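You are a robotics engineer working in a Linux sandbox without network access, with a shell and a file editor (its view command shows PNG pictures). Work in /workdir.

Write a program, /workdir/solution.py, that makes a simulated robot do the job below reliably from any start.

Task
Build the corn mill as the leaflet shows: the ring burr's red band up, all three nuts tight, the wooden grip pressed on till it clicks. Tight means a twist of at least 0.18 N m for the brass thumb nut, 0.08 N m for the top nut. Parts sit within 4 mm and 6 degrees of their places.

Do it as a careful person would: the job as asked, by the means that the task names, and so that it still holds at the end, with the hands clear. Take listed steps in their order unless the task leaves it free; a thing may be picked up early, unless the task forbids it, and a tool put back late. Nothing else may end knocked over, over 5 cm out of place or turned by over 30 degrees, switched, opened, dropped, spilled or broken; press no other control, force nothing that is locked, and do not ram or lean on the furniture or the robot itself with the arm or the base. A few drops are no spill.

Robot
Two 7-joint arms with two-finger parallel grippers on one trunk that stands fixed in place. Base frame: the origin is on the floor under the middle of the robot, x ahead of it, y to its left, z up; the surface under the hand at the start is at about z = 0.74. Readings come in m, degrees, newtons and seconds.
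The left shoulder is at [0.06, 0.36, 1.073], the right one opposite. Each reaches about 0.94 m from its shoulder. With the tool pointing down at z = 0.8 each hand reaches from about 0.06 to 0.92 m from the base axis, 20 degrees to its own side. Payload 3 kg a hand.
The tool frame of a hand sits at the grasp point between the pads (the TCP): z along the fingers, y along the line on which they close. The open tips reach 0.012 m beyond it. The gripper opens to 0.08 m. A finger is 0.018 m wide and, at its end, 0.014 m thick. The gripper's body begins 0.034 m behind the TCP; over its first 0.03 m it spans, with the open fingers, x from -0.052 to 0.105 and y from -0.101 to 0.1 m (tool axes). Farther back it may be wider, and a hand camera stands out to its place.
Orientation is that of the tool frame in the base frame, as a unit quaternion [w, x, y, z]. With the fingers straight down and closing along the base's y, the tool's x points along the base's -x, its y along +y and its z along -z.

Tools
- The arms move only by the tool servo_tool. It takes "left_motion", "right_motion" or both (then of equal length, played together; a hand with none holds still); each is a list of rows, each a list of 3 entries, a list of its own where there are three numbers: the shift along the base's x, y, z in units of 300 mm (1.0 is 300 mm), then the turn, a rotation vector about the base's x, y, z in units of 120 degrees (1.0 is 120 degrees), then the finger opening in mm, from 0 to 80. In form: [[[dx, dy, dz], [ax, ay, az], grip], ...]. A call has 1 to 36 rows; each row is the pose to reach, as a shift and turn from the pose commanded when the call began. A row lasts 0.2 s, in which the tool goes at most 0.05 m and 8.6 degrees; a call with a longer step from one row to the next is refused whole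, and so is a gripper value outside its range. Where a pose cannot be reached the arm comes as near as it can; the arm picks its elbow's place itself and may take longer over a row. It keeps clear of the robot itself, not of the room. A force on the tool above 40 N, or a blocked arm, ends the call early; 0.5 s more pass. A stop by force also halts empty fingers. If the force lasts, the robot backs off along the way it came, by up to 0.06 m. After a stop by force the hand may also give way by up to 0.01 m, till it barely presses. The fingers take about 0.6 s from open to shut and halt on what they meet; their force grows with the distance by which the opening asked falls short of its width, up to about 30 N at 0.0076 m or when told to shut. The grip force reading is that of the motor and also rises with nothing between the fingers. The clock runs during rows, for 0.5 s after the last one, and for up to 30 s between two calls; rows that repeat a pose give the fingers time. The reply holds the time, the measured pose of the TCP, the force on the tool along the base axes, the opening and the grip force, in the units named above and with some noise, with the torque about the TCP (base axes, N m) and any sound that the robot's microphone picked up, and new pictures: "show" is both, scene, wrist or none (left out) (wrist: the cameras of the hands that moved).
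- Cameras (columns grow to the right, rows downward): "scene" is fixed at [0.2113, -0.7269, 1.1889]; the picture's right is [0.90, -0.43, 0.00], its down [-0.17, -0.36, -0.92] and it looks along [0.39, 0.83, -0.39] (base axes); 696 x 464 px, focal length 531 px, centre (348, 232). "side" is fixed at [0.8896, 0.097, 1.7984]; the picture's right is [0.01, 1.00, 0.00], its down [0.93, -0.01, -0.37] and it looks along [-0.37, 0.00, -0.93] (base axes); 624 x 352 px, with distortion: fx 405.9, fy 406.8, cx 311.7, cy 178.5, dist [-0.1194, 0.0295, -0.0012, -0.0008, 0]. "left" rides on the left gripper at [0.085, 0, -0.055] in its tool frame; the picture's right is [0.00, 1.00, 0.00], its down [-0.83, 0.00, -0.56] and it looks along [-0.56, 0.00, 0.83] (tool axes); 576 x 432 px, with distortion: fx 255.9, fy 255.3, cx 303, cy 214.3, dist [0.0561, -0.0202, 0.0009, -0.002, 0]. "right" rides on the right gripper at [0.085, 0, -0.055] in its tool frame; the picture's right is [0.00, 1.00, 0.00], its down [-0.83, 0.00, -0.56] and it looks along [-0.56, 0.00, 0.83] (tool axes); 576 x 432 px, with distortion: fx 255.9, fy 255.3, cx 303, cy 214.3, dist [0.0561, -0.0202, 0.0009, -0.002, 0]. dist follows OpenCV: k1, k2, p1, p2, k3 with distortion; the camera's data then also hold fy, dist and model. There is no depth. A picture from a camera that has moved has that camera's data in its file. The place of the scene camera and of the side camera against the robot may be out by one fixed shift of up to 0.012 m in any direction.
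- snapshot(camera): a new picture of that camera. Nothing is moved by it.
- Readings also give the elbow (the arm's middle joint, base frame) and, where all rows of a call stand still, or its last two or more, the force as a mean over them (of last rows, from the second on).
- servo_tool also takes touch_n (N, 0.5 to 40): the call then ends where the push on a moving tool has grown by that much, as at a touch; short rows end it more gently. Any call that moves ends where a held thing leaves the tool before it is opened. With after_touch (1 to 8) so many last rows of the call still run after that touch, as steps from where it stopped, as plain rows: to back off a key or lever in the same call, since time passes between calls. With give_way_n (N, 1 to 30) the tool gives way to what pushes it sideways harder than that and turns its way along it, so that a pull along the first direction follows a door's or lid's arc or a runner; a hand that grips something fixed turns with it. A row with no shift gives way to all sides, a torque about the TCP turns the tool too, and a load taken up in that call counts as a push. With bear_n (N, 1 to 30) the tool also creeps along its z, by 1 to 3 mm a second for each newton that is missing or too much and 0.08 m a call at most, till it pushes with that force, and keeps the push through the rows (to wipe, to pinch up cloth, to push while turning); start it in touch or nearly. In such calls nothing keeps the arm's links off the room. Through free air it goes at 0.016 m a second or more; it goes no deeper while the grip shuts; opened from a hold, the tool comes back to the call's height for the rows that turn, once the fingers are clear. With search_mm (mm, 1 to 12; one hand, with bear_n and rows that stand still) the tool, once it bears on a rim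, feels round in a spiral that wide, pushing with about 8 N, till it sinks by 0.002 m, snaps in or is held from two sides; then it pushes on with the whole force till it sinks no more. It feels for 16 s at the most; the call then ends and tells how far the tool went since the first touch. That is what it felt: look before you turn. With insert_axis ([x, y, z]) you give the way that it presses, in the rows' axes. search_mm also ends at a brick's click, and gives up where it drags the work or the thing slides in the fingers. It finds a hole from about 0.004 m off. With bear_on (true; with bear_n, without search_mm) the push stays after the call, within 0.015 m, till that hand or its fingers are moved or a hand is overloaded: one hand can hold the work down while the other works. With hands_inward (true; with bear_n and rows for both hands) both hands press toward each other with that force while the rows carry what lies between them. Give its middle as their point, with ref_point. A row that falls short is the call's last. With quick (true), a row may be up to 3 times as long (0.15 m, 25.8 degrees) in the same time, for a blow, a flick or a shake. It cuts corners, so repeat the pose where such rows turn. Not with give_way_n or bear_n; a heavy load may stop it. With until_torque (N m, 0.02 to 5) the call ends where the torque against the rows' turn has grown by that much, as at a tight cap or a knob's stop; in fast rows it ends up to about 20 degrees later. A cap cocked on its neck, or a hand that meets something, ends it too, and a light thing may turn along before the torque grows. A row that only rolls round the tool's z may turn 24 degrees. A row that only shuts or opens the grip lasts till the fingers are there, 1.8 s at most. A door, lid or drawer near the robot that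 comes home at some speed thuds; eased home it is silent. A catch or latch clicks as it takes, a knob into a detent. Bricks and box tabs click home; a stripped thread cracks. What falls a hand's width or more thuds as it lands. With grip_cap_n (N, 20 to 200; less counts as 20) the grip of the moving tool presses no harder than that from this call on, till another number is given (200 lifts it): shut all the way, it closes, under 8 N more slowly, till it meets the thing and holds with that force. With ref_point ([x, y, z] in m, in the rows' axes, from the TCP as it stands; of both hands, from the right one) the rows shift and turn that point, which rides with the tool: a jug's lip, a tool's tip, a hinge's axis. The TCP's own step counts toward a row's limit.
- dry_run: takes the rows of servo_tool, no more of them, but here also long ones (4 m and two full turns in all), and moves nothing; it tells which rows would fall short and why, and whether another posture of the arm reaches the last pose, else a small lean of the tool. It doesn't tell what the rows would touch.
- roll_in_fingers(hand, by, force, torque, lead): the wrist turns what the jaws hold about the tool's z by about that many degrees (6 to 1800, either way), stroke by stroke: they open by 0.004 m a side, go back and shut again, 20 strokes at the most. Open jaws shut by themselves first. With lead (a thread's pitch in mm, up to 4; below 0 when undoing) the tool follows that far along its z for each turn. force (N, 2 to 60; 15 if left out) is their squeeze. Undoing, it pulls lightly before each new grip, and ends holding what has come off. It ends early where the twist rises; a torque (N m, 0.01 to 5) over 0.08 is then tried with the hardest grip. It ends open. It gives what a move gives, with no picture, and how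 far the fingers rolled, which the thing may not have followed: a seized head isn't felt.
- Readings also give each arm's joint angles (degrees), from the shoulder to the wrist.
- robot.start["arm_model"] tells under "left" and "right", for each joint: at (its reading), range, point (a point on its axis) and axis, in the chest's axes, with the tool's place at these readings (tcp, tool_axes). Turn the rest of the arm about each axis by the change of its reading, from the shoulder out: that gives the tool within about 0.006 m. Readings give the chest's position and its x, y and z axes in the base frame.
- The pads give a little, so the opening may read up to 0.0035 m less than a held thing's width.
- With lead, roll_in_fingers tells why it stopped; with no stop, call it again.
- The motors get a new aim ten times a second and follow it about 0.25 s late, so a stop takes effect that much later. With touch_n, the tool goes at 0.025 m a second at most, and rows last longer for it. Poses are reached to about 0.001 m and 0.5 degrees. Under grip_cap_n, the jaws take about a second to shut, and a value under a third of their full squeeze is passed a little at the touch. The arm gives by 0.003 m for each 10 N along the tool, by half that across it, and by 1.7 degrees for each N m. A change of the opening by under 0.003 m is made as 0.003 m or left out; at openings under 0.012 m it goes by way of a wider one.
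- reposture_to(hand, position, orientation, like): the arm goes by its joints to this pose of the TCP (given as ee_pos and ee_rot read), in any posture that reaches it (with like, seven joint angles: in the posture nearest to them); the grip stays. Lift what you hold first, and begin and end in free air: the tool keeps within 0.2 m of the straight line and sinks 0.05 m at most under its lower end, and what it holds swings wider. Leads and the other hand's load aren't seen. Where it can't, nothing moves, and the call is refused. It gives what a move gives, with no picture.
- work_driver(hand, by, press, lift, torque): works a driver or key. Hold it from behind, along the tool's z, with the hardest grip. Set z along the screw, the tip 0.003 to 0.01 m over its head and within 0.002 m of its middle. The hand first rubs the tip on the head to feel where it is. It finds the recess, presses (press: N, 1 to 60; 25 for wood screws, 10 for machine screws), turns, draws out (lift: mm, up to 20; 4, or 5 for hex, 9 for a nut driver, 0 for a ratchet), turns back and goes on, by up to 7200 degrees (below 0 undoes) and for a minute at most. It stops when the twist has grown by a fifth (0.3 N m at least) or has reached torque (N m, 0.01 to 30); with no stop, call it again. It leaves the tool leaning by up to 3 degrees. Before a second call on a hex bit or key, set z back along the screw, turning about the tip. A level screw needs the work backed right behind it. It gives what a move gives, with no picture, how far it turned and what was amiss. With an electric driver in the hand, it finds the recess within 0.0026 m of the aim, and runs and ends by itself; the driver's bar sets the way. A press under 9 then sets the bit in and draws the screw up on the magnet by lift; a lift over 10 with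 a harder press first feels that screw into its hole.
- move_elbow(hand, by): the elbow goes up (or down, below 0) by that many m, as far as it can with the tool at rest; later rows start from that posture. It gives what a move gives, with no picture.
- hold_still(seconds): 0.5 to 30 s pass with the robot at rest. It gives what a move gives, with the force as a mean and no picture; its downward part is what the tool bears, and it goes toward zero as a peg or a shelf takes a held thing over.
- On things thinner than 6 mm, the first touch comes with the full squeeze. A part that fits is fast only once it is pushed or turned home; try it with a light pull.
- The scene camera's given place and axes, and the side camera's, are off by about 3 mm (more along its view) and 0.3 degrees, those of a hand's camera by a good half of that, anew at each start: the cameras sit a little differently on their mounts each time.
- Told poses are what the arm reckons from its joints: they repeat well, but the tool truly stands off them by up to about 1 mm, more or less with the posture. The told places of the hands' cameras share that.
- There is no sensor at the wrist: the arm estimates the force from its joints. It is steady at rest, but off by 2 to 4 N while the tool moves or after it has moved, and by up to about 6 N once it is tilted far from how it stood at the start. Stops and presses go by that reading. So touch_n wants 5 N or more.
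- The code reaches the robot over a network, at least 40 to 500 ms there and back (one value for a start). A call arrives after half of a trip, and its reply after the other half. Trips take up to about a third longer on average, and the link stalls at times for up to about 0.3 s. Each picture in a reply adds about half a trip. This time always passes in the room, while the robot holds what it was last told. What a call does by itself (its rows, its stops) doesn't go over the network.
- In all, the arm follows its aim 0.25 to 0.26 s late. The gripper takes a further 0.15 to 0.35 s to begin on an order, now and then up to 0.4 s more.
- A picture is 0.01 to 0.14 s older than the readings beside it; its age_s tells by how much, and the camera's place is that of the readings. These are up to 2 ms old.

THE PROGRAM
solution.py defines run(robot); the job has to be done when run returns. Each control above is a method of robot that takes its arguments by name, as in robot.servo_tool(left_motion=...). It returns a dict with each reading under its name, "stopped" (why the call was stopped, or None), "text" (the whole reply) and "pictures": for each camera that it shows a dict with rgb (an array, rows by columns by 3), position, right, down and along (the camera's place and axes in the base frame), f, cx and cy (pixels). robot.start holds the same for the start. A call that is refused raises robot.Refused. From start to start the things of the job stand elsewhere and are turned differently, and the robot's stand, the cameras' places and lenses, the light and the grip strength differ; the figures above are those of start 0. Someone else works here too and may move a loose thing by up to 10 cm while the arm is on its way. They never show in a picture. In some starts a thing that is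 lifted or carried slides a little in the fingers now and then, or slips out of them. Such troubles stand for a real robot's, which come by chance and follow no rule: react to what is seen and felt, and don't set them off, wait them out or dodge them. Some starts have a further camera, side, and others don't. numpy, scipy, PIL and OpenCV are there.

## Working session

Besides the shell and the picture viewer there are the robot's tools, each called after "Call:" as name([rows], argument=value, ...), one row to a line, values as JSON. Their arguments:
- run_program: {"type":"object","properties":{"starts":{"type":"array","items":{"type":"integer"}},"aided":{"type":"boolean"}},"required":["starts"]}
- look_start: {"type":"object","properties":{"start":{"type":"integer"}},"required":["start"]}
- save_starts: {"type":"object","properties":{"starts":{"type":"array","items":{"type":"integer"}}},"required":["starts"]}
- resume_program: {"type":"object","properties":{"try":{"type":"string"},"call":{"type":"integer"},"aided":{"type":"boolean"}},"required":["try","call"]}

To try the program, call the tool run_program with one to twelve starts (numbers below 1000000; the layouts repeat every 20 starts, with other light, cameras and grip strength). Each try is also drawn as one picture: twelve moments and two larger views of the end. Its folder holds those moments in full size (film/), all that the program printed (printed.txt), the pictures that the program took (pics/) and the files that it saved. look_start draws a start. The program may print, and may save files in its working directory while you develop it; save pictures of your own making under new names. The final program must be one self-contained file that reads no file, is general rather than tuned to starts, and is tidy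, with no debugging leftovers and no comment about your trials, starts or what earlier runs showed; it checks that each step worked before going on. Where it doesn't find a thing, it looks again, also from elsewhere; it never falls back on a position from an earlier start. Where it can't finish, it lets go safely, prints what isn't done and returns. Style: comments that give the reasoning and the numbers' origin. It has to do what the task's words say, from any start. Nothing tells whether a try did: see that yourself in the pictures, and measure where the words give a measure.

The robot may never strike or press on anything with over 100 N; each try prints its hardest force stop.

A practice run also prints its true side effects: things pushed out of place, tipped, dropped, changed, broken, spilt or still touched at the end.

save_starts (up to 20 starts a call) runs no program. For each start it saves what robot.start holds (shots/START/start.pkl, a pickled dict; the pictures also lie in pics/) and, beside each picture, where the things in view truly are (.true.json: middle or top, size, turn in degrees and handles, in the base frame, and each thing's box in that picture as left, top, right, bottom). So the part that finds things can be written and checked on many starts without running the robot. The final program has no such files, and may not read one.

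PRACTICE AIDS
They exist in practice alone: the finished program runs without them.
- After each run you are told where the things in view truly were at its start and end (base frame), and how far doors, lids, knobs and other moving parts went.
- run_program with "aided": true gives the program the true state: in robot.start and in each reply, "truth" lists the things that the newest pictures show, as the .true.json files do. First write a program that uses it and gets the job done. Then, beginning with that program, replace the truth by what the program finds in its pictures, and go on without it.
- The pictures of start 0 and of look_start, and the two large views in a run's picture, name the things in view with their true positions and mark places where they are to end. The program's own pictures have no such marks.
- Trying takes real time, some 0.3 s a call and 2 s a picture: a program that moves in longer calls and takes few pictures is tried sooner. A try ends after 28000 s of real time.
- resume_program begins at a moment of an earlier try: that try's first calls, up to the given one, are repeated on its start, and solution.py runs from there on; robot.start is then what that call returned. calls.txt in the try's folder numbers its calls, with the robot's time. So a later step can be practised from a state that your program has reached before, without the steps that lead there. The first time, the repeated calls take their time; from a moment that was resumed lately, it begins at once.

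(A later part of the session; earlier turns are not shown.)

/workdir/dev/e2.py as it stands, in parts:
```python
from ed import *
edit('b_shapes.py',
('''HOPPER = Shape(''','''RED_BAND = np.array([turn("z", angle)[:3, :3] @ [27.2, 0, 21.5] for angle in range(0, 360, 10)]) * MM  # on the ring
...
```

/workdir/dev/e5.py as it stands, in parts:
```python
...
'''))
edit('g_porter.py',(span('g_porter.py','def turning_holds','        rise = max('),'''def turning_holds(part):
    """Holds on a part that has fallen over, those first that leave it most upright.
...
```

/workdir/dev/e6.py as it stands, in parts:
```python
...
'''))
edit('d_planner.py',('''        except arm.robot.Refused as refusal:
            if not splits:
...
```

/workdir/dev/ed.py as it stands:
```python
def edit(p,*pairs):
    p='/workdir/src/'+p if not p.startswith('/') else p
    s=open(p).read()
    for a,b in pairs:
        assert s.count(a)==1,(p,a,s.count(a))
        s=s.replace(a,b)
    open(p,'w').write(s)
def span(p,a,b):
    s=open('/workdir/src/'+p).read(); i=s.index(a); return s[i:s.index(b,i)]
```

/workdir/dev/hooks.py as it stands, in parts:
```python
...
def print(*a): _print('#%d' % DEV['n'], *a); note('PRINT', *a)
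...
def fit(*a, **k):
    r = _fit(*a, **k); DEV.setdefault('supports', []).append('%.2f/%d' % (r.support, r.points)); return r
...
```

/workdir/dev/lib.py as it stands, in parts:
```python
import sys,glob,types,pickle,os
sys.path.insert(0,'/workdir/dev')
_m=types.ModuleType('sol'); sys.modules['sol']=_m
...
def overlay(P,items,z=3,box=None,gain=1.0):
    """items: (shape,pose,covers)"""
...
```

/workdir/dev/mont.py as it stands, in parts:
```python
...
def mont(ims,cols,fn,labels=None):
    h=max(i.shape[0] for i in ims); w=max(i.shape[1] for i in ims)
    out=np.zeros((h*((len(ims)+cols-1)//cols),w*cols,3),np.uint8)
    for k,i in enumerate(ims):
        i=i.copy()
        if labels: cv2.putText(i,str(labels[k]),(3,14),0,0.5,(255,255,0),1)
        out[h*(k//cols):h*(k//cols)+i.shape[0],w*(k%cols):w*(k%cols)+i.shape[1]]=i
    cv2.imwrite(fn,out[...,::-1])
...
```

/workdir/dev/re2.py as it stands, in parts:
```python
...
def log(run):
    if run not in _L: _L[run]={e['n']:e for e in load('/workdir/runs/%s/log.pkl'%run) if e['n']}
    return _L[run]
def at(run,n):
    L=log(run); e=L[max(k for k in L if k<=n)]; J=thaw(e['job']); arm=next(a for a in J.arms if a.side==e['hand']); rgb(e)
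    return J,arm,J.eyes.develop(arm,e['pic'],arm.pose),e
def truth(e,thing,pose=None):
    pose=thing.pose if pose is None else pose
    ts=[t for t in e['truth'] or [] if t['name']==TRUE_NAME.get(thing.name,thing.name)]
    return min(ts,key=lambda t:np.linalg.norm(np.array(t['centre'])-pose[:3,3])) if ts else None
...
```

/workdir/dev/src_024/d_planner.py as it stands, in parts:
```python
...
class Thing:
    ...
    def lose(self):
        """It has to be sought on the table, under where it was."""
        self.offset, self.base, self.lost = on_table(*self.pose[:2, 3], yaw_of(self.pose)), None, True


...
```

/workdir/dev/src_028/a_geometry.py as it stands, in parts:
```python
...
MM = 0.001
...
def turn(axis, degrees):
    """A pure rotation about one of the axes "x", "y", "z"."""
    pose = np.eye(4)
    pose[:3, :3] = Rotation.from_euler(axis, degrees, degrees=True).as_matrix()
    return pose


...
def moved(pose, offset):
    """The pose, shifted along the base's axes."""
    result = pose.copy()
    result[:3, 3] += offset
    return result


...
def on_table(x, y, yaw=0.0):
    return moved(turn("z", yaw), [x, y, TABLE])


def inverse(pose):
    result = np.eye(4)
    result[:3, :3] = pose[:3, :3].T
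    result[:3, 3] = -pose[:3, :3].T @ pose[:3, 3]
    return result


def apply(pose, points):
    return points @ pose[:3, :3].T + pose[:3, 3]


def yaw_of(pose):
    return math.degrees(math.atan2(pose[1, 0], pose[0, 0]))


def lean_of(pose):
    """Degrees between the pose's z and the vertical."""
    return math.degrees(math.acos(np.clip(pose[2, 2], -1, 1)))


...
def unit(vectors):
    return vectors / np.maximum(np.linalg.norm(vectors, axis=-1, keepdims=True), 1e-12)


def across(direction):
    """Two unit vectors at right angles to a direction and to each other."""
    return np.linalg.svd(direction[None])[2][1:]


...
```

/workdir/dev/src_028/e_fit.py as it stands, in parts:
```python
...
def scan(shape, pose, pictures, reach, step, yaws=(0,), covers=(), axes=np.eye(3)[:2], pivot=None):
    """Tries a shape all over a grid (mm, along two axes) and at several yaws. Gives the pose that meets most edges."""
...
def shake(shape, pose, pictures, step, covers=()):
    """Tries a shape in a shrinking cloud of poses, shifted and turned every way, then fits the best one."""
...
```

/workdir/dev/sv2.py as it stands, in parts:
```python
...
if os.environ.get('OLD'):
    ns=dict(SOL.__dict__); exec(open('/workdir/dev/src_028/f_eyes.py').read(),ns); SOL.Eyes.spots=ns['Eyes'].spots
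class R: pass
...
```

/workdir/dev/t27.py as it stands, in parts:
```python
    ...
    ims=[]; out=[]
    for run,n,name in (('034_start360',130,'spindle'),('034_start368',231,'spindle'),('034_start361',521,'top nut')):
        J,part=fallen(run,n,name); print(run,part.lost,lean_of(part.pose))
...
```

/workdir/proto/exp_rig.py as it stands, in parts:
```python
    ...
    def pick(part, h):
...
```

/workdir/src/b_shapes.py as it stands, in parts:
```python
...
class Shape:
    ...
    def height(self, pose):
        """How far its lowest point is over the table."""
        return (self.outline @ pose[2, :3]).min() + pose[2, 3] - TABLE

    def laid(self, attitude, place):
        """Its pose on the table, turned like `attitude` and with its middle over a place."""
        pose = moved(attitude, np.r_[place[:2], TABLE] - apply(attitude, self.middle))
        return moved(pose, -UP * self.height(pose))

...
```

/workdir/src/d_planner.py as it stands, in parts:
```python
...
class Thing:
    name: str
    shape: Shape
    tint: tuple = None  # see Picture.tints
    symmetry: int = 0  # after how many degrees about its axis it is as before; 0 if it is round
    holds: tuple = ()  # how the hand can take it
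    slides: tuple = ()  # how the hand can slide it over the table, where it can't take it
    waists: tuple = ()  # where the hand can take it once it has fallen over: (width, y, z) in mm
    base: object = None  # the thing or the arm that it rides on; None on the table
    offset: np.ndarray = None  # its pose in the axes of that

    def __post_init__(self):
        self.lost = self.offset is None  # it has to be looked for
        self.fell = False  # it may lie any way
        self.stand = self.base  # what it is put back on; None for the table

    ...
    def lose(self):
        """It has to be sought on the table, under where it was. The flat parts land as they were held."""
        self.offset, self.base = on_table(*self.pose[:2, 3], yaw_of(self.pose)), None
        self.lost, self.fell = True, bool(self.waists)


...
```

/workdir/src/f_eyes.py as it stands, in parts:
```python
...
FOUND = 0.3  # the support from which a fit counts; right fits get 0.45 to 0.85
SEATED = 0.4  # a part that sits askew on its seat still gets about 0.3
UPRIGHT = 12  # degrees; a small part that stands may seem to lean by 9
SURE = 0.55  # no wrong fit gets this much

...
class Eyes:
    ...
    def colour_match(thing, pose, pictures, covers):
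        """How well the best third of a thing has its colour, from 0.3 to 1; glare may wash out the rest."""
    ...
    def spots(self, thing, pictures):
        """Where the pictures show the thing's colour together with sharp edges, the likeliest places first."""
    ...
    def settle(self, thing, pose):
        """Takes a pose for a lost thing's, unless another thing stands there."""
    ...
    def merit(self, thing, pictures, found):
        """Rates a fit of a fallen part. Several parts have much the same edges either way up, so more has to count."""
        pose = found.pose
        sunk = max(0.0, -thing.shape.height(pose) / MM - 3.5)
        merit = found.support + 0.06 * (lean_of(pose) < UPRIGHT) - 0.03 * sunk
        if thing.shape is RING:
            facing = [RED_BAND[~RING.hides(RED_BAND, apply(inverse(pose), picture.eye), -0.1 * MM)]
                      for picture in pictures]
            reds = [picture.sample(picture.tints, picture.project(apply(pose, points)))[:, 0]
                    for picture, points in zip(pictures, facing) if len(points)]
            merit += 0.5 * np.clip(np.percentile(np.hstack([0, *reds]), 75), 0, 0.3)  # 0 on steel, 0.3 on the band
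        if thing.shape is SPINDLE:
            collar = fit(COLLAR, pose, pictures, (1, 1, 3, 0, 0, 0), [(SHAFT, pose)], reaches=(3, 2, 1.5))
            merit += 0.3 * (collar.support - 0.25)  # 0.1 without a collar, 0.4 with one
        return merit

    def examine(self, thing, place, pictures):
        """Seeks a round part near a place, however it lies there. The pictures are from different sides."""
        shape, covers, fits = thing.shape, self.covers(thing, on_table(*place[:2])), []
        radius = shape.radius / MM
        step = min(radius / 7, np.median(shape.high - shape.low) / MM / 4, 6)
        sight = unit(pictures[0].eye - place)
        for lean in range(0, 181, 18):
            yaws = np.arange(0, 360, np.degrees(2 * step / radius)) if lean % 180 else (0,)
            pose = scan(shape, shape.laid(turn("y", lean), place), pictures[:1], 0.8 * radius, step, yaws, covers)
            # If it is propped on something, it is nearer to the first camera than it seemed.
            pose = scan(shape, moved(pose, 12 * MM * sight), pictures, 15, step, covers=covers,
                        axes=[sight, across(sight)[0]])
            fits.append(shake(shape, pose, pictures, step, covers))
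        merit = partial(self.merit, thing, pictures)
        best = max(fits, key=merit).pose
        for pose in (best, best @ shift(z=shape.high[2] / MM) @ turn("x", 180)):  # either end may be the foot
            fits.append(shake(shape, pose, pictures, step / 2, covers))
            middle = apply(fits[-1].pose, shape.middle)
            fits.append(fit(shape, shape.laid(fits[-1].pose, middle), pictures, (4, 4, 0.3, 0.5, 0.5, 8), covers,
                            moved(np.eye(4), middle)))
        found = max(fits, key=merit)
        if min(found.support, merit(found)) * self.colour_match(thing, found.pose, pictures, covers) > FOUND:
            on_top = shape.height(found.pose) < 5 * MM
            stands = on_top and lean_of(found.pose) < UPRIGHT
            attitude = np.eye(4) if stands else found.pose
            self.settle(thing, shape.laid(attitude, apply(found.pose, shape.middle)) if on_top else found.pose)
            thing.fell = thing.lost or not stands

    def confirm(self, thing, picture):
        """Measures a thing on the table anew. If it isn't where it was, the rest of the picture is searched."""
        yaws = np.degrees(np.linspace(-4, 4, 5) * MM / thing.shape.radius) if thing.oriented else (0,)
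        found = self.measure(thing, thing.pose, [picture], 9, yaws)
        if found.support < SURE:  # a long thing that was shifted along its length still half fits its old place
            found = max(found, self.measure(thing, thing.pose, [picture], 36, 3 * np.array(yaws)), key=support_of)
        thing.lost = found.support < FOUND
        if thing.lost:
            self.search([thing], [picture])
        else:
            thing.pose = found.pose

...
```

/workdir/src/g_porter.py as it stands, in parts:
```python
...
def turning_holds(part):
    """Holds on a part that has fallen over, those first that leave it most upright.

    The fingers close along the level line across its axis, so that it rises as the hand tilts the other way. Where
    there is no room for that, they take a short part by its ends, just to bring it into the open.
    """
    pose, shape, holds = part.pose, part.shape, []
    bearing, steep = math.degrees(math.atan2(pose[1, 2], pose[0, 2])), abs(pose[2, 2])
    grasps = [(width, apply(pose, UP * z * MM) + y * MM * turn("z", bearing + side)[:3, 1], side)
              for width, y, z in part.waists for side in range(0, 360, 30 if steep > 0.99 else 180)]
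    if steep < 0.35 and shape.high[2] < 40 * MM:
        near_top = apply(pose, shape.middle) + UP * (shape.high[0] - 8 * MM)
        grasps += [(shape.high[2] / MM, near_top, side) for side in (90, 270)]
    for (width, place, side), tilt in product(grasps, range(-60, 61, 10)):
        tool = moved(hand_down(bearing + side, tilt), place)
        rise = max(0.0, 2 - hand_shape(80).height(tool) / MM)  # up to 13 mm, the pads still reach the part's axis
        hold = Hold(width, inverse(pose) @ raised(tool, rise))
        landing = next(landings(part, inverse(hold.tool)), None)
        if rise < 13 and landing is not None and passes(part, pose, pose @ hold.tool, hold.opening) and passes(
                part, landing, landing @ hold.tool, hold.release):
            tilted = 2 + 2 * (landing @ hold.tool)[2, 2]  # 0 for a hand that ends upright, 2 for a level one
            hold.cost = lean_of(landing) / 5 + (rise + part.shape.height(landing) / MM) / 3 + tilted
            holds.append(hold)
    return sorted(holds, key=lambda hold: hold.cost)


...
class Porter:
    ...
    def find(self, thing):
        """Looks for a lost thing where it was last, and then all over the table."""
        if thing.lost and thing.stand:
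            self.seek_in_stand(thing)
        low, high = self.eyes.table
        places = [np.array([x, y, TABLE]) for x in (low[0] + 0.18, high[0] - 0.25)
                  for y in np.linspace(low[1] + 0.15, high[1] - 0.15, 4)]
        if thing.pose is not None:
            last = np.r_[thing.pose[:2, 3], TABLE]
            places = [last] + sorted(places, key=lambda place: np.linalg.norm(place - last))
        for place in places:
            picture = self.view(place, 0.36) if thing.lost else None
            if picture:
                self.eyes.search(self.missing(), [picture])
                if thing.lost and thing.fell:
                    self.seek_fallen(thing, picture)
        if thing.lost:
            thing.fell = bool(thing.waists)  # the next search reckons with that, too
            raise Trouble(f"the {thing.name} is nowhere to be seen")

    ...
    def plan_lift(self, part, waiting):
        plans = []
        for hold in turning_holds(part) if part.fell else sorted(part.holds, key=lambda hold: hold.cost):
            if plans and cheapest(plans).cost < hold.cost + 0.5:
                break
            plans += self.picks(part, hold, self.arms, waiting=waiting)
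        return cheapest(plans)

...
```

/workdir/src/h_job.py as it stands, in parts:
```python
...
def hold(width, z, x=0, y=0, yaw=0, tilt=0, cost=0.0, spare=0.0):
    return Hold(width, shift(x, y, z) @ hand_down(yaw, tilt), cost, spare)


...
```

```bash
cd /workdir; cat src/a_geometry.py | sed -n 1,109p; cat dev/ed.py; cat dev/build.sh; cat dev/t24.py
```

```text
"""Build the corn mill of the leaflet with a two-armed robot."""
import math
import re
from collections import Counter
from contextlib import suppress
from dataclasses import dataclass
from functools import cached_property, lru_cache, partial
from itertools import chain, pairwise, product

import cv2
import numpy as np
from scipy import ndimage
from scipy.sparse.csgraph import dijkstra
from scipy.spatial.distance import cdist
from scipy.spatial.transform import Rotation

MM = 0.001
TABLE = 0.74  # height of the work top
UP = np.array([0.0, 0.0, 1.0])


# ---------------------------------------------------------------- poses (4 x 4 matrices, metres)

def turn(axis, degrees):
    """A pure rotation about one of the axes "x", "y", "z"."""
    pose = np.eye(4)
    pose[:3, :3] = Rotation.from_euler(axis, degrees, degrees=True).as_matrix()
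    return pose


def shift(x=0.0, y=0.0, z=0.0):
    """A pure translation, given in mm like all sizes of the parts."""
    pose = np.eye(4)
    pose[:3, 3] = np.array([x, y, z]) * MM
    return pose


def moved(pose, offset):
    """The pose, shifted along the base's axes."""
    result = pose.copy()
    result[:3, 3] += offset
    return result


def raised(pose, mm):
    return moved(pose, UP * mm * MM)


def spun(pose, degrees, centre):
    """The pose, turned about the vertical through a point."""
    return moved(turn("z", degrees) @ moved(pose, -centre), centre)


def on_table(x, y, yaw=0.0):
    return moved(turn("z", yaw), [x, y, TABLE])


def inverse(pose):
    result = np.eye(4)
    result[:3, :3] = pose[:3, :3].T
    result[:3, 3] = -pose[:3, :3].T @ pose[:3, 3]
    return result


def apply(pose, points):
    return points @ pose[:3, :3].T + pose[:3, 3]


def yaw_of(pose):
    return math.degrees(math.atan2(pose[1, 0], pose[0, 0]))


def lean_of(pose):
    """Degrees between the pose's z and the vertical."""
    return math.degrees(math.acos(np.clip(pose[2, 2], -1, 1)))


def wrap(degrees, period=360.0):
    return (degrees + period / 2) % period - period / 2


def rotation_between(start, end):
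    """Rotation vector (degrees, base axes) that turns one pose's axes into the other's."""
    return Rotation.from_matrix(end[:3, :3] @ start[:3, :3].T).as_rotvec(degrees=True)


def gap(a, b):
    return float(np.linalg.norm(a[:3, 3] - b[:3, 3]))


def unit(vectors):
    return vectors / np.maximum(np.linalg.norm(vectors, axis=-1, keepdims=True), 1e-12)


def across(direction):
    """Two unit vectors at right angles to a direction and to each other."""
    return np.linalg.svd(direction[None])[2][1:]


def hand_down(yaw=0.0, tilt=0.0):
    """Fingers down; at yaw 0 the camera is on the robot's side. A positive tilt lifts the camera over the fingers."""
    return turn("z", yaw) @ turn("y", tilt + 180)


def between(start, end, share):
    """The pose that lies that share of the straight way from one pose to another."""
    pose = moved(start, share * (end[:3, 3] - start[:3, 3]))
    pose[:3, :3] = Rotation.from_rotvec(share * rotation_between(start, end), degrees=True).as_matrix() @ start[:3, :3]
    return pose
def edit(p,*pairs):
    p='/workdir/src/'+p if not p.startswith('/') else p
    s=open(p).read()
    for a,b in pairs:
        assert s.count(a)==1,(p,a,s.count(a))
        s=s.replace(a,b)
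    open(p,'w').write(s)
def span(p,a,b):
    s=open('/workdir/src/'+p).read(); i=s.index(a); return s[i:s.index(b,i)]
#!/bin/sh
cd /workdir
cat src/*.py > solution.py
[ "$1" = dev ] && cat dev/hooks.py >> solution.py
python -m py_compile solution.py && wc -l solution.py
from sp0 import *
C=[(c['run'],c['far'],c['close'],'spindle',c['truth']) for c in spindle_cases()]
for run,far,close in (('030_start351',79,(87,92,100)),('030_start352',87,(93,98,103)),('032_start352',87,(95,103,111))):
    C.append((run,far,close,'spindle',[t for t in log(run)[far]['truth'] if t['name']=='spindle'][0]))
C+=[(c['run'],c['views'][0],c['views'][1:],c['name'],c['truth']) for c in cases() if len(c['views'])>=3 and c['name'] not in('spindle','crank','drawer','bridge') and c['truth']['tilt']>10]
for run,far,close,name,t in C[int(sys.argv[1])::2]:
    J,arm,P0,e=at(run,far); pics=[at(run,n)[2] for n in close]+[P0]; cen=np.array(t['centre'])
    part=min((x for x in J.things if x.name==name),key=lambda x:np.linalg.norm(x.pose[:3,3]-cen))
    if name=='spindle': part.tint=(0.03,-0.04)
    part.lose(); part.fell=True; sp=J.eyes.spots(part,[P0]); d=[round(np.linalg.norm((s-cen)[:2])/MM) for s in sp]
    M=[]; m0=J.eyes.merit
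    def merit(t,p,f): v=m0(t,p,f); M.append((v,f)); return v
    J.eyes.merit=merit
    J.eyes.examine(part,sp[int(np.argmin(d[:4]))],pics); v,f=M[-1]
    print(run,name,t['tilt'],d[:4],'LOST' if part.lost else 'ok','merit %.2f'%v,'err',((apply(f.pose,part.shape.middle)-cen)/MM).round(),'lean %.0f'%lean_of(f.pose),flush=True)
```

```bash
cd /workdir; sed -n 95,270p src/c_arms.py
```

```text
        shoulder, upper, elbow, wrist, flange = (points[:, joint] for joint in (1, 2, 3, 4, 6))
        ahead, inward = self.mirror * axes[:, 4], self.mirror * axes[:, 5]
        corners = np.stack([shoulder - 0.07 * axes[:, 1], shoulder + 0.07 * axes[:, 1], shoulder, upper,
                            elbow - 0.055 * axes[:, 3], elbow + 0.055 * axes[:, 3], wrist - 0.31 * ahead, wrist,
                            wrist - 0.2 * ahead + 0.03 * inward, wrist + 0.075 * inward, wrist,
                            flange - 0.14 * tool[:, :3, 2]], 1)
        return np.concatenate(np.linspace(corners[:, :-1], corners[:, 1:], 7), 1)

    def balls(self, joints):
        """Centres of balls that wrap the whole arm in one posture, with its column and its hand."""
        hand = apply(self.chain(joints)[0][0], hand_shape(80).outline[::50])
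        return np.vstack([self.column, self.links(joints)[0], hand])


class Arm:
    """One arm with its hand. All moves are worked out from the measured pose."""

    def __init__(self, robot, side, readings):
        self.robot, self.side, self.readings = robot, side, readings
        self.kinematics = Kinematics(robot.start["arm_model"][side], np.array(robot.start["chest position"]))
        self.grip = 80.0  # the opening asked for, mm
        self.held = None  # the part in the fingers
        self.release = 80.0  # the opening that lets go of it
        self.clicked = False  # the microphone picked up a snap
        self.berth = 0.0  # the extra room that its links are given, once they have touched something
        # Where it waits: out on its own side, where the other arm never needs to go.
        sign = -self.kinematics.mirror
        self.parking = self.kinematics.easiest(moved(hand_down(45 * sign), [0.30, 0.70 * sign, 1.15]))

    def reading(self, name):
        return np.array(self.readings[f"{self.side}_{name}"], float)

    @property
    def pose(self):
        pose = moved(np.eye(4), self.reading("ee_pos"))
        pose[:3, :3] = Rotation.from_quat(np.roll(self.reading("ee_rot"), -1)).as_matrix()
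        return pose

    @property
    def joints(self):
        return np.radians(self.reading("joint angles"))

    @property
    def opening(self):
        return float(self.reading("gripper_width")) / MM

    @property
    def force(self):
        """The force on the tool, in N. Its zero drifts by a few N from posture to posture."""
        return self.reading("contact_force")

    @property
    def push(self):
        return self.force[2]

    def call(self, control, **arguments):
        try:
            reply = getattr(self.robot, control)(**arguments)
        except self.robot.Refused as refusal:
            raise NoWay(f"the {self.side} arm can't move so") from refusal
        self.readings.update(reply)
        self.clicked |= bool(re.search("heard.*(snap|click)", reply["text"]))
        if self.held and (self.opening < 1.5 or "left the tool" in (reply["stopped"] or "")):
            part, self.held = self.held, None
            part.lose()
            raise Slip(f"the {part.name} slipped out of the fingers")
        if "leant on" in reply["text"]:
            self.berth += 10 * MM
            raise Trouble(f"the {self.side} arm touched something")
        return reply

    def servo(self, rows, **options):
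        """Rows of (shift in m, rotation vector in degrees). Tells whether a stop that the options ask for came."""
        motion = [[list(offset / 0.3), list(twist / 120), float(self.grip)] for offset, twist in rows]
        stopped = self.call("servo_tool", **{f"{self.side}_motion": motion}, **options)["stopped"]
        if stopped and not options:
            raise Trouble(f"the {self.side} arm was stopped: {stopped}")
        return bool(stopped)

    def move(self, target, step=20.0, **options):
        """Goes straight to a pose, by `step` mm a row (0.2 s)."""
        offset, twist = target[:3, 3] - self.pose[:3, 3], rotation_between(self.pose, target)
        count = max(1, math.ceil(max(np.linalg.norm(offset) / MM / step, np.linalg.norm(twist) / min(8, step))))
        for done in range(0, count, 36):
            shares = np.arange(1, min(36, count - done) + 1) / count
            if self.servo([(offset * share, twist * share) for share in shares], **options):
                return True
        return False

    def put(self, pose, step=20.0, **options):
        """Moves so that the held part gets to a pose."""
        return self.move(pose @ inverse(self.held.offset), step, **options)

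    def advance(self, target, step=4.0):
        """Moves till it meets something, and tells the mm that are left. A first stop may be the reading's drift."""
        if self.move(target, step, touch_n=TOUCH) and gap(self.pose, target) > 3 * MM:
            self.move(moved(self.pose, 1.5 * MM * unit(self.pose[:3, 3] - target[:3, 3])))
            self.move(target, step, touch_n=TOUCH)
        return gap(self.pose, target) / MM

    def sink(self, goal):
        """Lowers the held part straight to a pose, and tells whether it got there."""
        self.advance(goal @ inverse(self.held.offset), 3)
        return self.held.pose[2, 3] - goal[2, 3] < 3.5 * MM

    def lower(self, goal):
        """Like `sink`, but where the part lands on a rim, the hand feels round for the hole.

        A loose pin is dragged along by that, so at last the part is lifted and set down 2 mm to each side.
        """
        part, free = self.held, self.push
        if self.sink(goal):
            return True
        for _ in range(2):
            self.stay(3, bear_n=9, search_mm=4, insert_axis=[0, 0, -1])
            self.unload(free)
            if self.sink(moved(part.pose, UP * min(0, goal[2, 3] - part.pose[2, 3]))):
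                return True
        for bearing in range(0, 360, 60):
            aside = moved(goal, 2 * MM * turn("z", bearing)[:3, 0])
            self.move(raised(self.pose, 2))
            self.put(moved(aside, UP * (part.pose[2, 3] - aside[2, 3])), touch_n=2 * TOUCH)
            if self.sink(aside):
                return True
        return False

    def roll(self, degrees, step=24.0, sink=0.0, **options):
        """Turns the downward tool clockwise as seen from above, going down by `sink` mm meanwhile."""
        if count := math.ceil(abs(degrees) / step):
            shares, axis = np.arange(1, count + 1) / count, self.pose[:3, 2]
            self.servo([(axis * sink * MM * share, axis * degrees * share) for share in shares], **options)

    def nudge(self, offset, **options):
        """Shifts the arm's aim by a few mm, however far the tool follows."""
        if np.any(offset):
            self.servo([(offset * MM * share, np.zeros(3)) for share in (0.5, 1)], **options)

    def stay(self, rows=1, **options):
        return self.servo([(np.zeros(3), np.zeros(3))] * rows, **options)

        self.grip = min(80.0, opening)
        self.stay(2)

    def let_go(self, base=None):
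        """Opens the fingers; the part stays on the table, or on another thing."""
        self.held.ride_on(base)
        self.held = None
        self.set_grip(self.release)

    def press(self, force, free):
        """Shifts the arm's aim till the downward tool pushes with a force. `free` is the reading in free air."""
        for _ in range(6):
            missing = force + self.force - free
            if np.linalg.norm(missing) < 2.5:
                break
            self.nudge(np.clip(missing * [0.25, 0.25, 0.42], -7, 7))  # mm for each N: the give of arm and pads

    def unload(self, free):
        """Rises till the push is back at what it read in free air. The arm gives by 0.3 mm for each N."""
        for _ in range(8):
            if self.push < free + 3.5:
                break
            self.nudge(UP * min(0.3 * (self.push - free), 5))

    def reposture(self, joints):
        pose = self.kinematics.chain(joints)[0][0]
        orientation = np.roll(Rotation.from_matrix(pose[:3, :3]).as_quat(), 1)
        stopped = self.call("reposture_to", hand=self.side, position=list(pose[:3, 3]), orientation=list(orientation),
                            like=list(np.degrees(joints)))["stopped"]
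        if stopped:
            raise Trouble(f"the {self.side} arm was stopped on its way: {stopped}")
```

```bash
cd /workdir; cp -r src dev/src_034; cd dev; cat > /tmp/e.py <<'EOF'
import sys; sys.path.insert(0,'/workdir/dev')
from ed import *
edit('a_geometry.py',("from dataclasses import dataclass\n","from dataclasses import dataclass, replace\n"))
edit('b_shapes.py',('''    def laid(self, attitude, place):''','''    def upright(self, pose):
        """Does it stand straight, as far as a fit can tell? A small part that does may seem to lean by 9 degrees."""
        return math.radians(lean_of(pose)) * self.radius < 5 * MM

    def laid(self, attitude, place):'''))
edit('d_planner.py',('''        """It has to be sought on the table, under where it was. The flat parts land as they were held."""''',
'''        """It has to be sought on the table, under where it was."""'''),
("True, bool(self.waists)","True, bool(self.holds)"),
("# where the hand can take it once it has fallen over: (width, y, z) in mm","# where the hand can take a round part that has fallen over: (width, y, z) in mm"))
edit('f_eyes.py',("UPRIGHT = 12  # degrees; a small part that stands may seem to lean by 9\n",""),
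("0.06 * (lean_of(pose) < UPRIGHT)","0.06 * thing.shape.upright(pose)"),
(span('f_eyes.py','    def examine(','    def confirm('),'''    def examine(self, thing, place, pictures):
        """Seeks a fallen part near a place. The pictures are from different sides.

        A round part may lie any way. A flat one lands as it was held, at worst with one side propped on something.
        """
        shape, covers, fits = thing.shape, self.covers(thing, on_table(*place[:2])), []
        radius = shape.radius / MM
        step = min(radius / 7, np.median(shape.high - shape.low) / MM / 4, 6)
        sight = unit(pictures[0].eye - place)
        leans = [("y", lean) for lean in range(0, 181, 18)] if thing.waists else [("y", 0), *product("xy", (-14, 14))]
        for axis, lean in leans:
            yaws = np.arange(0, 360, np.degrees(2 * step / radius)) if lean % 180 or not thing.waists else (0,)
            pose = scan(shape, shape.laid(turn(axis, lean), place), pictures[:1], 0.8 * radius, step, yaws, covers)
            # If it is propped on something, it is nearer to the first camera than it seemed.
            pose = scan(shape, moved(pose, 12 * MM * sight), pictures, 15, step, covers=covers,
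                        axes=[sight, across(sight)[0]])
            fits.append(shake(shape, pose, pictures, step, covers))
        merit, centre = partial(self.merit, thing, pictures), moved(np.eye(4), shape.middle)
        best = max(fits, key=merit).pose
        for pose in (best, best @ centre @ turn("x" if thing.waists else "z", 180) @ inverse(centre)):  # end for end
            fits.append(shake(shape, pose, pictures, step / 2, covers))
            middle = apply(fits[-1].pose, shape.middle)
            fits.append(fit(shape, shape.laid(fits[-1].pose, middle), pictures, (4, 4, 0.3, 0.5, 0.5, 8), covers,
                            moved(np.eye(4), middle)))
        found = max(fits, key=merit)
        if min(found.support, merit(found)) * self.colour_match(thing, found.pose, pictures, covers) > FOUND:
            on_top = shape.height(found.pose) < 5 * MM
            stands = on_top and shape.upright(found.pose)
            attitude = turn("z", yaw_of(found.pose)) if stands else found.pose
            self.settle(thing, shape.laid(attitude, apply(found.pose, shape.middle)) if on_top else found.pose)
            thing.fell = thing.lost or not stands

'''))
edit('g_porter.py',("thing.fell = bool(thing.waists)","thing.fell = bool(thing.holds)"),
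('''    pose, shape, holds = part.pose, part.shape, []
''','''    if not part.waists:  # a flat part only lies askew, so the hand leans with it
        return [replace(hold, tool=twist @ hold.tool) for hold in part.holds for twist in part.turns]
    pose, shape, holds = part.pose, part.shape, []
'''),
("""    return sorted(holds, key=lambda hold: hold.cost)
""","""    return holds
"""),
('''    """Holds on a part that has fallen over, those first that leave it most upright.
''','''    """Holds on a part that has fallen over; those cost least that leave it most upright.
'''),
("for hold in turning_holds(part) if part.fell else sorted(part.holds, key=lambda hold: hold.cost):","for hold in sorted(turning_holds(part) if part.fell else part.holds, key=lambda hold: hold.cost):"))
EOF
python /tmp/e.py; cd ..; dev/build.sh; cat dev/sp0.py | head -40; cat dev/lib.py | head -30
```

```text
2352 solution.py
from re2 import *
from drops import cases
def spindle_cases():
    out=[]
    for c in cases():
        if c['name']=='spindle' and len(c['views'])>=3 and c['truth']['tilt']>10:
            out.append(dict(run=c['run'],far=c['views'][0],close=c['views'][1:],truth=c['truth']))
    for run in ('026_start330','026_start331'):
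        L=log(run); ns=[n for n,e in L.items() if 'seek_fallen' in e['where']]; n0=[n for n,e in L.items() if e['where'].endswith('find>view>look')][0]
        t=[t for t in L[ns[0]]['truth'] if t['name']=='spindle'][0]
        out.append(dict(run=run,far=n0,close=ns[:2],truth=t))
    return out
if __name__=='__main__':
    ims=[]
    for c in spindle_cases():
        print(c['run'],c['far'],c['close'],{k:v for k,v in c['truth'].items() if k not in('name','box')})
        cen=np.array(c['truth']['centre'])
        for n in [c['far']]+c['close']:
            J,arm,P,e=at(c['run'],n); px=P.project(cen); r=0.09/P.pixel_size(cen)
            ims.append(crop(P.rgb.astype(np.uint8),px[0],px[1],r,330/(2*r)))
    mont(ims[:12],3,'/workdir/v/a.png'); mont(ims[12:],3,'/workdir/v/b.png')
import sys,glob,types,pickle,os
sys.path.insert(0,'/workdir/dev')
_m=types.ModuleType('sol'); sys.modules['sol']=_m
for _f in sorted(glob.glob('/workdir/src/*.py')):
    exec(compile(open(_f).read(),_f,'exec'),_m.__dict__)
globals().update({k:v for k,v in _m.__dict__.items() if not k.startswith('__')})
SOL=_m
from logs import load,rgb
from mont import mont,crop
np.set_printoptions(suppress=True,precision=2,linewidth=200)
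SHAPES = {'mill body': BODY, 'meal drawer': DRAWER, 'spindle': SPINDLE, 'cone burr': CONE, 'ring burr': RING, 'copper hopper': HOPPER, 'bridge': BRIDGE,
          'brass thumb nut': THUMB_NUT, 'spacer': SPACER, 'crank': CRANK, 'top nut': TOP_NUT, 'wooden grip': GRIP, 'peg block': PEG_BLOCK, 'mill leaflet': LEAFLET}
OFFSET = {'mill body': shift(0, 22.5), 'meal drawer': shift(0, -33), 'crank': shift(-38), 'mill leaflet': shift(0, -96.5)}
def true_pose(t):
    return moved(turn('z', t['yaw']), [*t['centre'][:2], t['foot_top_z'][0]]) @ OFFSET.get(t['name'], np.eye(4))
STARTS=[101,103,111,124,135,147,157,169,178,199]
NOMINAL=np.eye(4); NOMINAL[:3,:3]=np.array([[0,1,0],[-0.827,0,-0.5623],[-0.5623,0,0.827]]).T; NOMINAL[:3,:3]=Rotation.from_matrix(NOMINAL[:3,:3]).as_matrix(); NOMINAL[:3,3]=[0.085,0,-0.055]
def told(p):
    T=np.eye(4); T[:3,:3]=Rotation.from_matrix(np.array([p['right'],p['down'],p['along']]).T).as_matrix(); T[:3,3]=p['position']; return T
def pic(e,mount=None,held=True):
    rgb(e); p=e['pic']
    if e['hand'] not in('left','right'): return Picture(p,told(p))
    cov=[(finger_shape(round(e['w'])),e['pose'])]
    if held and e['held']: cov.append((SHAPES[e['held']],e['pose']@e['in_hand']))
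    return Picture(p,e['pose']@(NOMINAL if mount is None else mount),cov)
def overlay(P,items,z=3,box=None,gain=1.0):
    """items: (shape,pose,covers)"""
    os_=[(Outline(P,s,T,c,4),T) for s,T,c in items]
    if box is None:
        px=np.vstack([o.draw(T)[0] for o,T in os_ if len(o)]); c=(px.min(0)+px.max(0))/2; r=(px.max(0)-px.min(0)).max()/2+6
```

```bash
cd /workdir/dev; cat > t28.py <<'EOF'
from re2 import *
run='034_start362'; L=log(run); ns=[n for n in sorted(L) if 63<n<104]; print([(n,L[n]['where']) for n in ns])
J,arm,P0,e=at(run,ns[0]); part=J.drawer; t=truth(e,part); cen=np.array(t['centre']); part.lose()
sp=J.eyes.spots(part,[P0]); print([round(np.linalg.norm((s-cen)[:2])/MM) for s in sp])
pics=[at(run,n)[2] for n in (ns[4],ns[5],ns[2])]+[P0]
t0=time.time(); J.eyes.examine(part,sp[0],pics); print(time.time()-t0,part.lost,part.fell,lean_of(part.pose),yaw_of(part.pose),t,(apply(part.pose,part.shape.middle)-cen)/MM)
mont([overlay(P,[(part.shape,part.pose,J.eyes.covers(part,part.pose))],z=400) for P in pics],2,'/workdir/v/a.png')
p=J.plan_lift(part,()); print(p and (p.cost,p.pick.arm.side,p.pick.blockers))
EOF
python t28.py; (python t24.py 0 & python t24.py 1; wait)
```

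```text
[(70, 'insert_drawer>fetch>find>view>look'), (78, 'insert_drawer>fetch>find>view>look'), (83, 'insert_drawer>fetch>find>view>look'), (88, 'insert_drawer>fetch>find>view>look'), (93, 'insert_drawer>fetch>take>pinch>surround>look'), (99, 'insert_drawer>fetch>find>view>look')]
[18, 280, 219, 285]
12.563159227371216 False True 10.614195451523244 -96.44171359967594 {'name': 'meal drawer', 'centre': [0.284, -0.017, 0.767], 'size': [0.072, 0.13, 0.036], 'yaw': -97.0, 'tilt': 12, 'foot_top_z': [0.736, 0.798]} [ 1.03 -0.28 -0.68]
(np.float64(1.6687011270286822), 'right', [])
025_start322 spindle 102 [14, 221, 138, 214] LOST merit 0.27 err [91. 11. 39.] lean 52
025_start320 spindle 83 [17, 115, 186, 243] LOST merit 0.12 err [46. -0. 52.] lean 24
025_start325 spindle 86 [14, 126, 237, 261] LOST merit 0.28 err [39.  2. 52.] lean 24
025_start324 spindle 102 [10, 191, 326, 116] LOST merit 0.16 err [ -8. -42.  51.] lean 20
026_start330 spindle 92 [27, 199, 305, 588] ok merit 0.34 err [ 2. -2. -5.] lean 92
026_start331 spindle 86 [20, 194, 231, 311] ok merit 0.43 err [ 2. -1. -0.] lean 86
030_start351 spindle 92 [43, 35, 342, 220] ok merit 0.42 err [-0. -1. -1.] lean 92
030_start352 spindle 92 [34, 64, 132, 165] ok merit 0.36 err [ 1. -2. -2.] lean 91
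025_start320 hopper 180 [6, 248, 384, 180] LOST merit 0.12 err [ 4. -3.  9.] lean 19
032_start352 spindle 92 [35, 132, 168, 248] ok merit 0.33 err [ 0. -0. -4.] lean 91
025_start321 grip 88 [1, 97, 229, 185] LOST merit 0.22 err [-2. -2. -4.] lean 9
025_start322 hopper 39 [22, 250, 383] ok merit 0.76 err [0. 0. 0.] lean 39
025_start322 grip 88 [4, 267, 126, 129] ok merit 0.51 err [-0.  0. -1.] lean 71
025_start324 grip 88 [6, 114, 376, 313] LOST merit 0.24 err [-3. -3. -4.] lean 14
025_start326 ring burr 90 [9, 91, 179, 528] LOST merit 0.27 err [-1. -0. -6.] lean 4
025_start324 hopper 64 [7, 325, 191, 138] LOST merit 0.21 err [ 18.  -3. -10.] lean 8
025_start325 hopper 161 [22, 206, 276, 278] LOST merit 0.19 err [-3. -4. -8.] lean 13
025_start326 grip 88 [3, 124, 256, 76] ok merit 0.34 err [ 2. -1.  5.] lean 46
```

View /workdir/v/a.png

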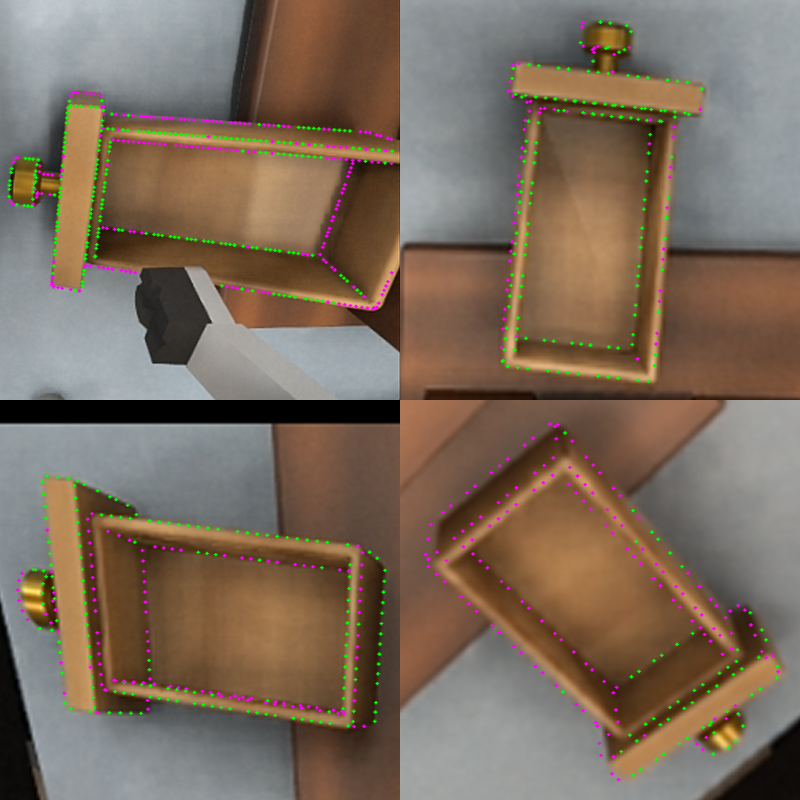

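```bash
cd /workdir/dev; sed -i "s/    part.lose(); part.fell=True;/    w=part.waists; part.waists=[1]; part.lose(); part.fell=True;/; s/print(run,name,t\['tilt'\],/print(run,name,len(w),t['tilt'],/" t24.py; (python t24.py 0 & python t24.py 1; wait)
```

```text
025_start322 spindle 0 102 [14, 221, 138, 214] ok merit 0.55 err [ 0.  1. -1.] lean 103
025_start320 spindle 0 83 [17, 115, 186, 243] ok merit 0.63 err [-0. -1.  1.] lean 82
025_start324 spindle 0 102 [10, 191, 326, 116] ok merit 0.49 err [-0. -1.  0.] lean 103
025_start325 spindle 0 86 [14, 126, 237, 261] ok merit 0.60 err [ 1. -1.  1.] lean 84
026_start330 spindle 3 92 [27, 199, 305, 588] ok merit 0.34 err [ 2. -2. -5.] lean 92
026_start331 spindle 3 86 [20, 194, 231, 311] ok merit 0.43 err [ 2. -1. -0.] lean 86
030_start351 spindle 5 92 [43, 35, 342, 220] ok merit 0.42 err [-0. -1. -1.] lean 92
030_start352 spindle 5 92 [34, 64, 132, 165] ok merit 0.36 err [ 1. -2. -2.] lean 91
032_start352 spindle 5 92 [35, 132, 168, 248] ok merit 0.33 err [ 0. -0. -4.] lean 91
025_start321 grip 0 88 [1, 97, 229, 185] ok merit 0.56 err [-0.  1. -1.] lean 86
025_start322 grip 0 88 [4, 267, 126, 129] ok merit 0.66 err [-0.  0. -1.] lean 88
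025_start320 hopper 0 180 [6, 248, 384, 180] ok merit 0.75 err [ 0. -0.  1.] lean 180
025_start324 grip 0 88 [6, 114, 376, 313] ok merit 0.63 err [ 0. -1. -1.] lean 89
025_start326 ring burr 0 90 [9, 91, 179, 528] ok merit 0.87 err [ 0. -0. -2.] lean 90
025_start322 hopper 0 39 [22, 250, 383] ok merit 0.76 err [0. 0. 0.] lean 39
025_start324 hopper 0 64 [7, 325, 191, 138] ok merit 0.64 err [-0. -2. -0.] lean 65
025_start325 hopper 0 161 [22, 206, 276, 278] ok merit 0.66 err [1. 0. 0.] lean 161
025_start326 grip 0 88 [3, 124, 256, 76] ok merit 0.63 err [ 0. -0. -0.] lean 87
```

```bash
cd /workdir/dev; python - <<'EOF'
from re2 import *
for run in ('034_start360','034_start368','034_start361'):
    L=log(run); print(run,[n for n in sorted(L) if 'seek_fallen' in L[n]['where']])
EOF
grep -n "PRINT\|examine" ../runs/034_start361/notes.txt | cut -c1-170 | tail -22
```

```text
034_start360 [114, 122, 130, 147, 152, 160, 180, 188, 193, 198, 203, 208, 215, 223, 231, 254, 262, 271, 288, 293, 301, 321, 329, 334, 351, 359, 367]
034_start368 [123, 129, 137, 145, 150, 159, 181, 189, 194, 214, 223, 231, 250, 256, 261, 269, 274, 280, 286, 291, 297, 302, 307, 315, 328, 337, 345, 364, 370, 375, 383, 388, 394, 400, 405, 411, 416, 422, 427, 443, 452, 460, 479, 485, 490, 498, 503, 508, 517, 525, 533, 540, 545, 551, 565, 570, 578, 584, 592, 597, 604, 610, 618, 623, 629, 634, 646, 655, 660, 669, 674, 680, 687, 693, 698, 703, 709, 714, 729, 734, 742, 761, 766, 772]
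034_start361 [165, 170, 175, 502, 507, 516, 566, 574, 585, 622, 627, 632]
72:PRINT FORCED drawer from 127 mm, now [(0, 18)]
74:PRINT Trouble: the drawer slipped out of the fingers.
187:PRINT FORCED cone burr from 140 mm, now [(0, 14)]
189:PRINT Trouble: the cone burr slipped out of the fingers.
211:      examine [415.2 463.1 754.5] cone burr [-453.0  -73.7    0.2] yaw 91.2 lean 0.0 ERR[-0.4 -0.0  0.0] fell False ['0.68/430', '0.68/431', '0.66/430', '0.24/388', '
500:PRINT Trouble: the spacer isn't where it was.
580:PRINT FORCED top nut from 115 mm, now [(180, 10)]
582:PRINT Trouble: the top nut slipped out of the fingers.
613:      examine [ 647.9 -132.0  749.6] top nut [129.8 173.7  19.3] yaw -88.2 lean 176.7 ERR[ 1.2 -0.3 -1.3] truetilt 180 trueyaw 101.0 fell True ['0.56/286', '0.57/290'
626:PRINT Trouble: there is no room beside the top nut.
633:PRINT Trouble: there is no room beside the top nut.
640:PRINT Trouble: there is no room beside the top nut.
647:PRINT Trouble: there is no room beside the top nut.
690:      examine [ 673.8 -221.7  749.6] top nut [217.3 200.2  19.2] yaw 160.4 lean 179.3 ERR[ 1.0 -0.5 -1.4] truetilt 180 trueyaw 146.0 fell True ['0.56/284', '0.56/282'
700:PRINT Trouble: there is no room beside the top nut.
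707:PRINT Trouble: there is no room beside the top nut.
741:      examine [ 749.8 -208.8  749.6] top nut [217.4 247.0  13.4] yaw 82.9 lean 93.1 ERR[-18.3  41.8   2.7]!! truetilt 180 trueyaw 163.0 fell True ['0.18/112', '0.27/1
742:PRINT Trouble: no hand gets at the top nut.
743:PRINT Stopped, as no hand gets at the top nut. Not done: put the top nut on, tighten the top nut, point the crank along the bridge, put the grip on, press the grip ho
```

```bash
cd /workdir/dev; sed -i "s/('034_start368',231,'spindle'),('034_start361',521,'top nut')/('034_start368',231,'spindle'),('034_start361',516,'top nut')/" t27.py; time python t27.py
```

```text
034_start360 False 92.47764463262565
 room 15.428936980825778
   0 free 65 rakes 16 clear 0
   30 free 75 rakes 16 clear 0
   60 free 35 rakes 16 clear 2
   90 free 30 rakes 15 clear 1
   120 free 35 rakes 15 clear 0
   150 free 25 rakes 0 clear 0
   180 free 15 rakes 0 clear 0
   210 free 15 rakes 0 clear 0
   240 free 15 rakes 0 clear 0
   270 free 30 rakes 15 clear 9
   300 free 140 rakes 15 clear 0
   330 free 80 rakes 15 clear 0
034_start368 False 90.91299565269034
 room -1.444988304293547
   0 free 100 rakes 16 clear 0
   30 free 125 rakes 16 clear 0
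   60 free 25 rakes 0 clear 0
   90 free 200 rakes 15 clear 0
   120 free 65 rakes 15 clear 0
   150 free 85 rakes 16 clear 0
   180 free 90 rakes 16 clear 0
   210 free 105 rakes 16 clear 0
   240 free 180 rakes 15 clear 0
   270 free 200 rakes 15 clear 0
   300 free 165 rakes 15 clear 0
   330 free 110 rakes 16 clear 0
034_start361 False 176.69314252228733
 room 17.799454749187312
   0 free 20 rakes 0 clear 0
   30 free 20 rakes 0 clear 0
   60 free 30 rakes 16 clear 0
   90 free 185 rakes 16 clear 2
   120 free 170 rakes 16 clear 1
   150 free 105 rakes 16 clear 0
   180 free 200 rakes 16 clear 0
   210 free 200 rakes 16 clear 0
   240 free 200 rakes 16 clear 0
   270 free 200 rakes 16 clear 1
   300 free 40 rakes 16 clear 1
   330 free 20 rakes 0 clear 0
real	0m46.574s
user	0m44.101s
sys	0m2.785s
```

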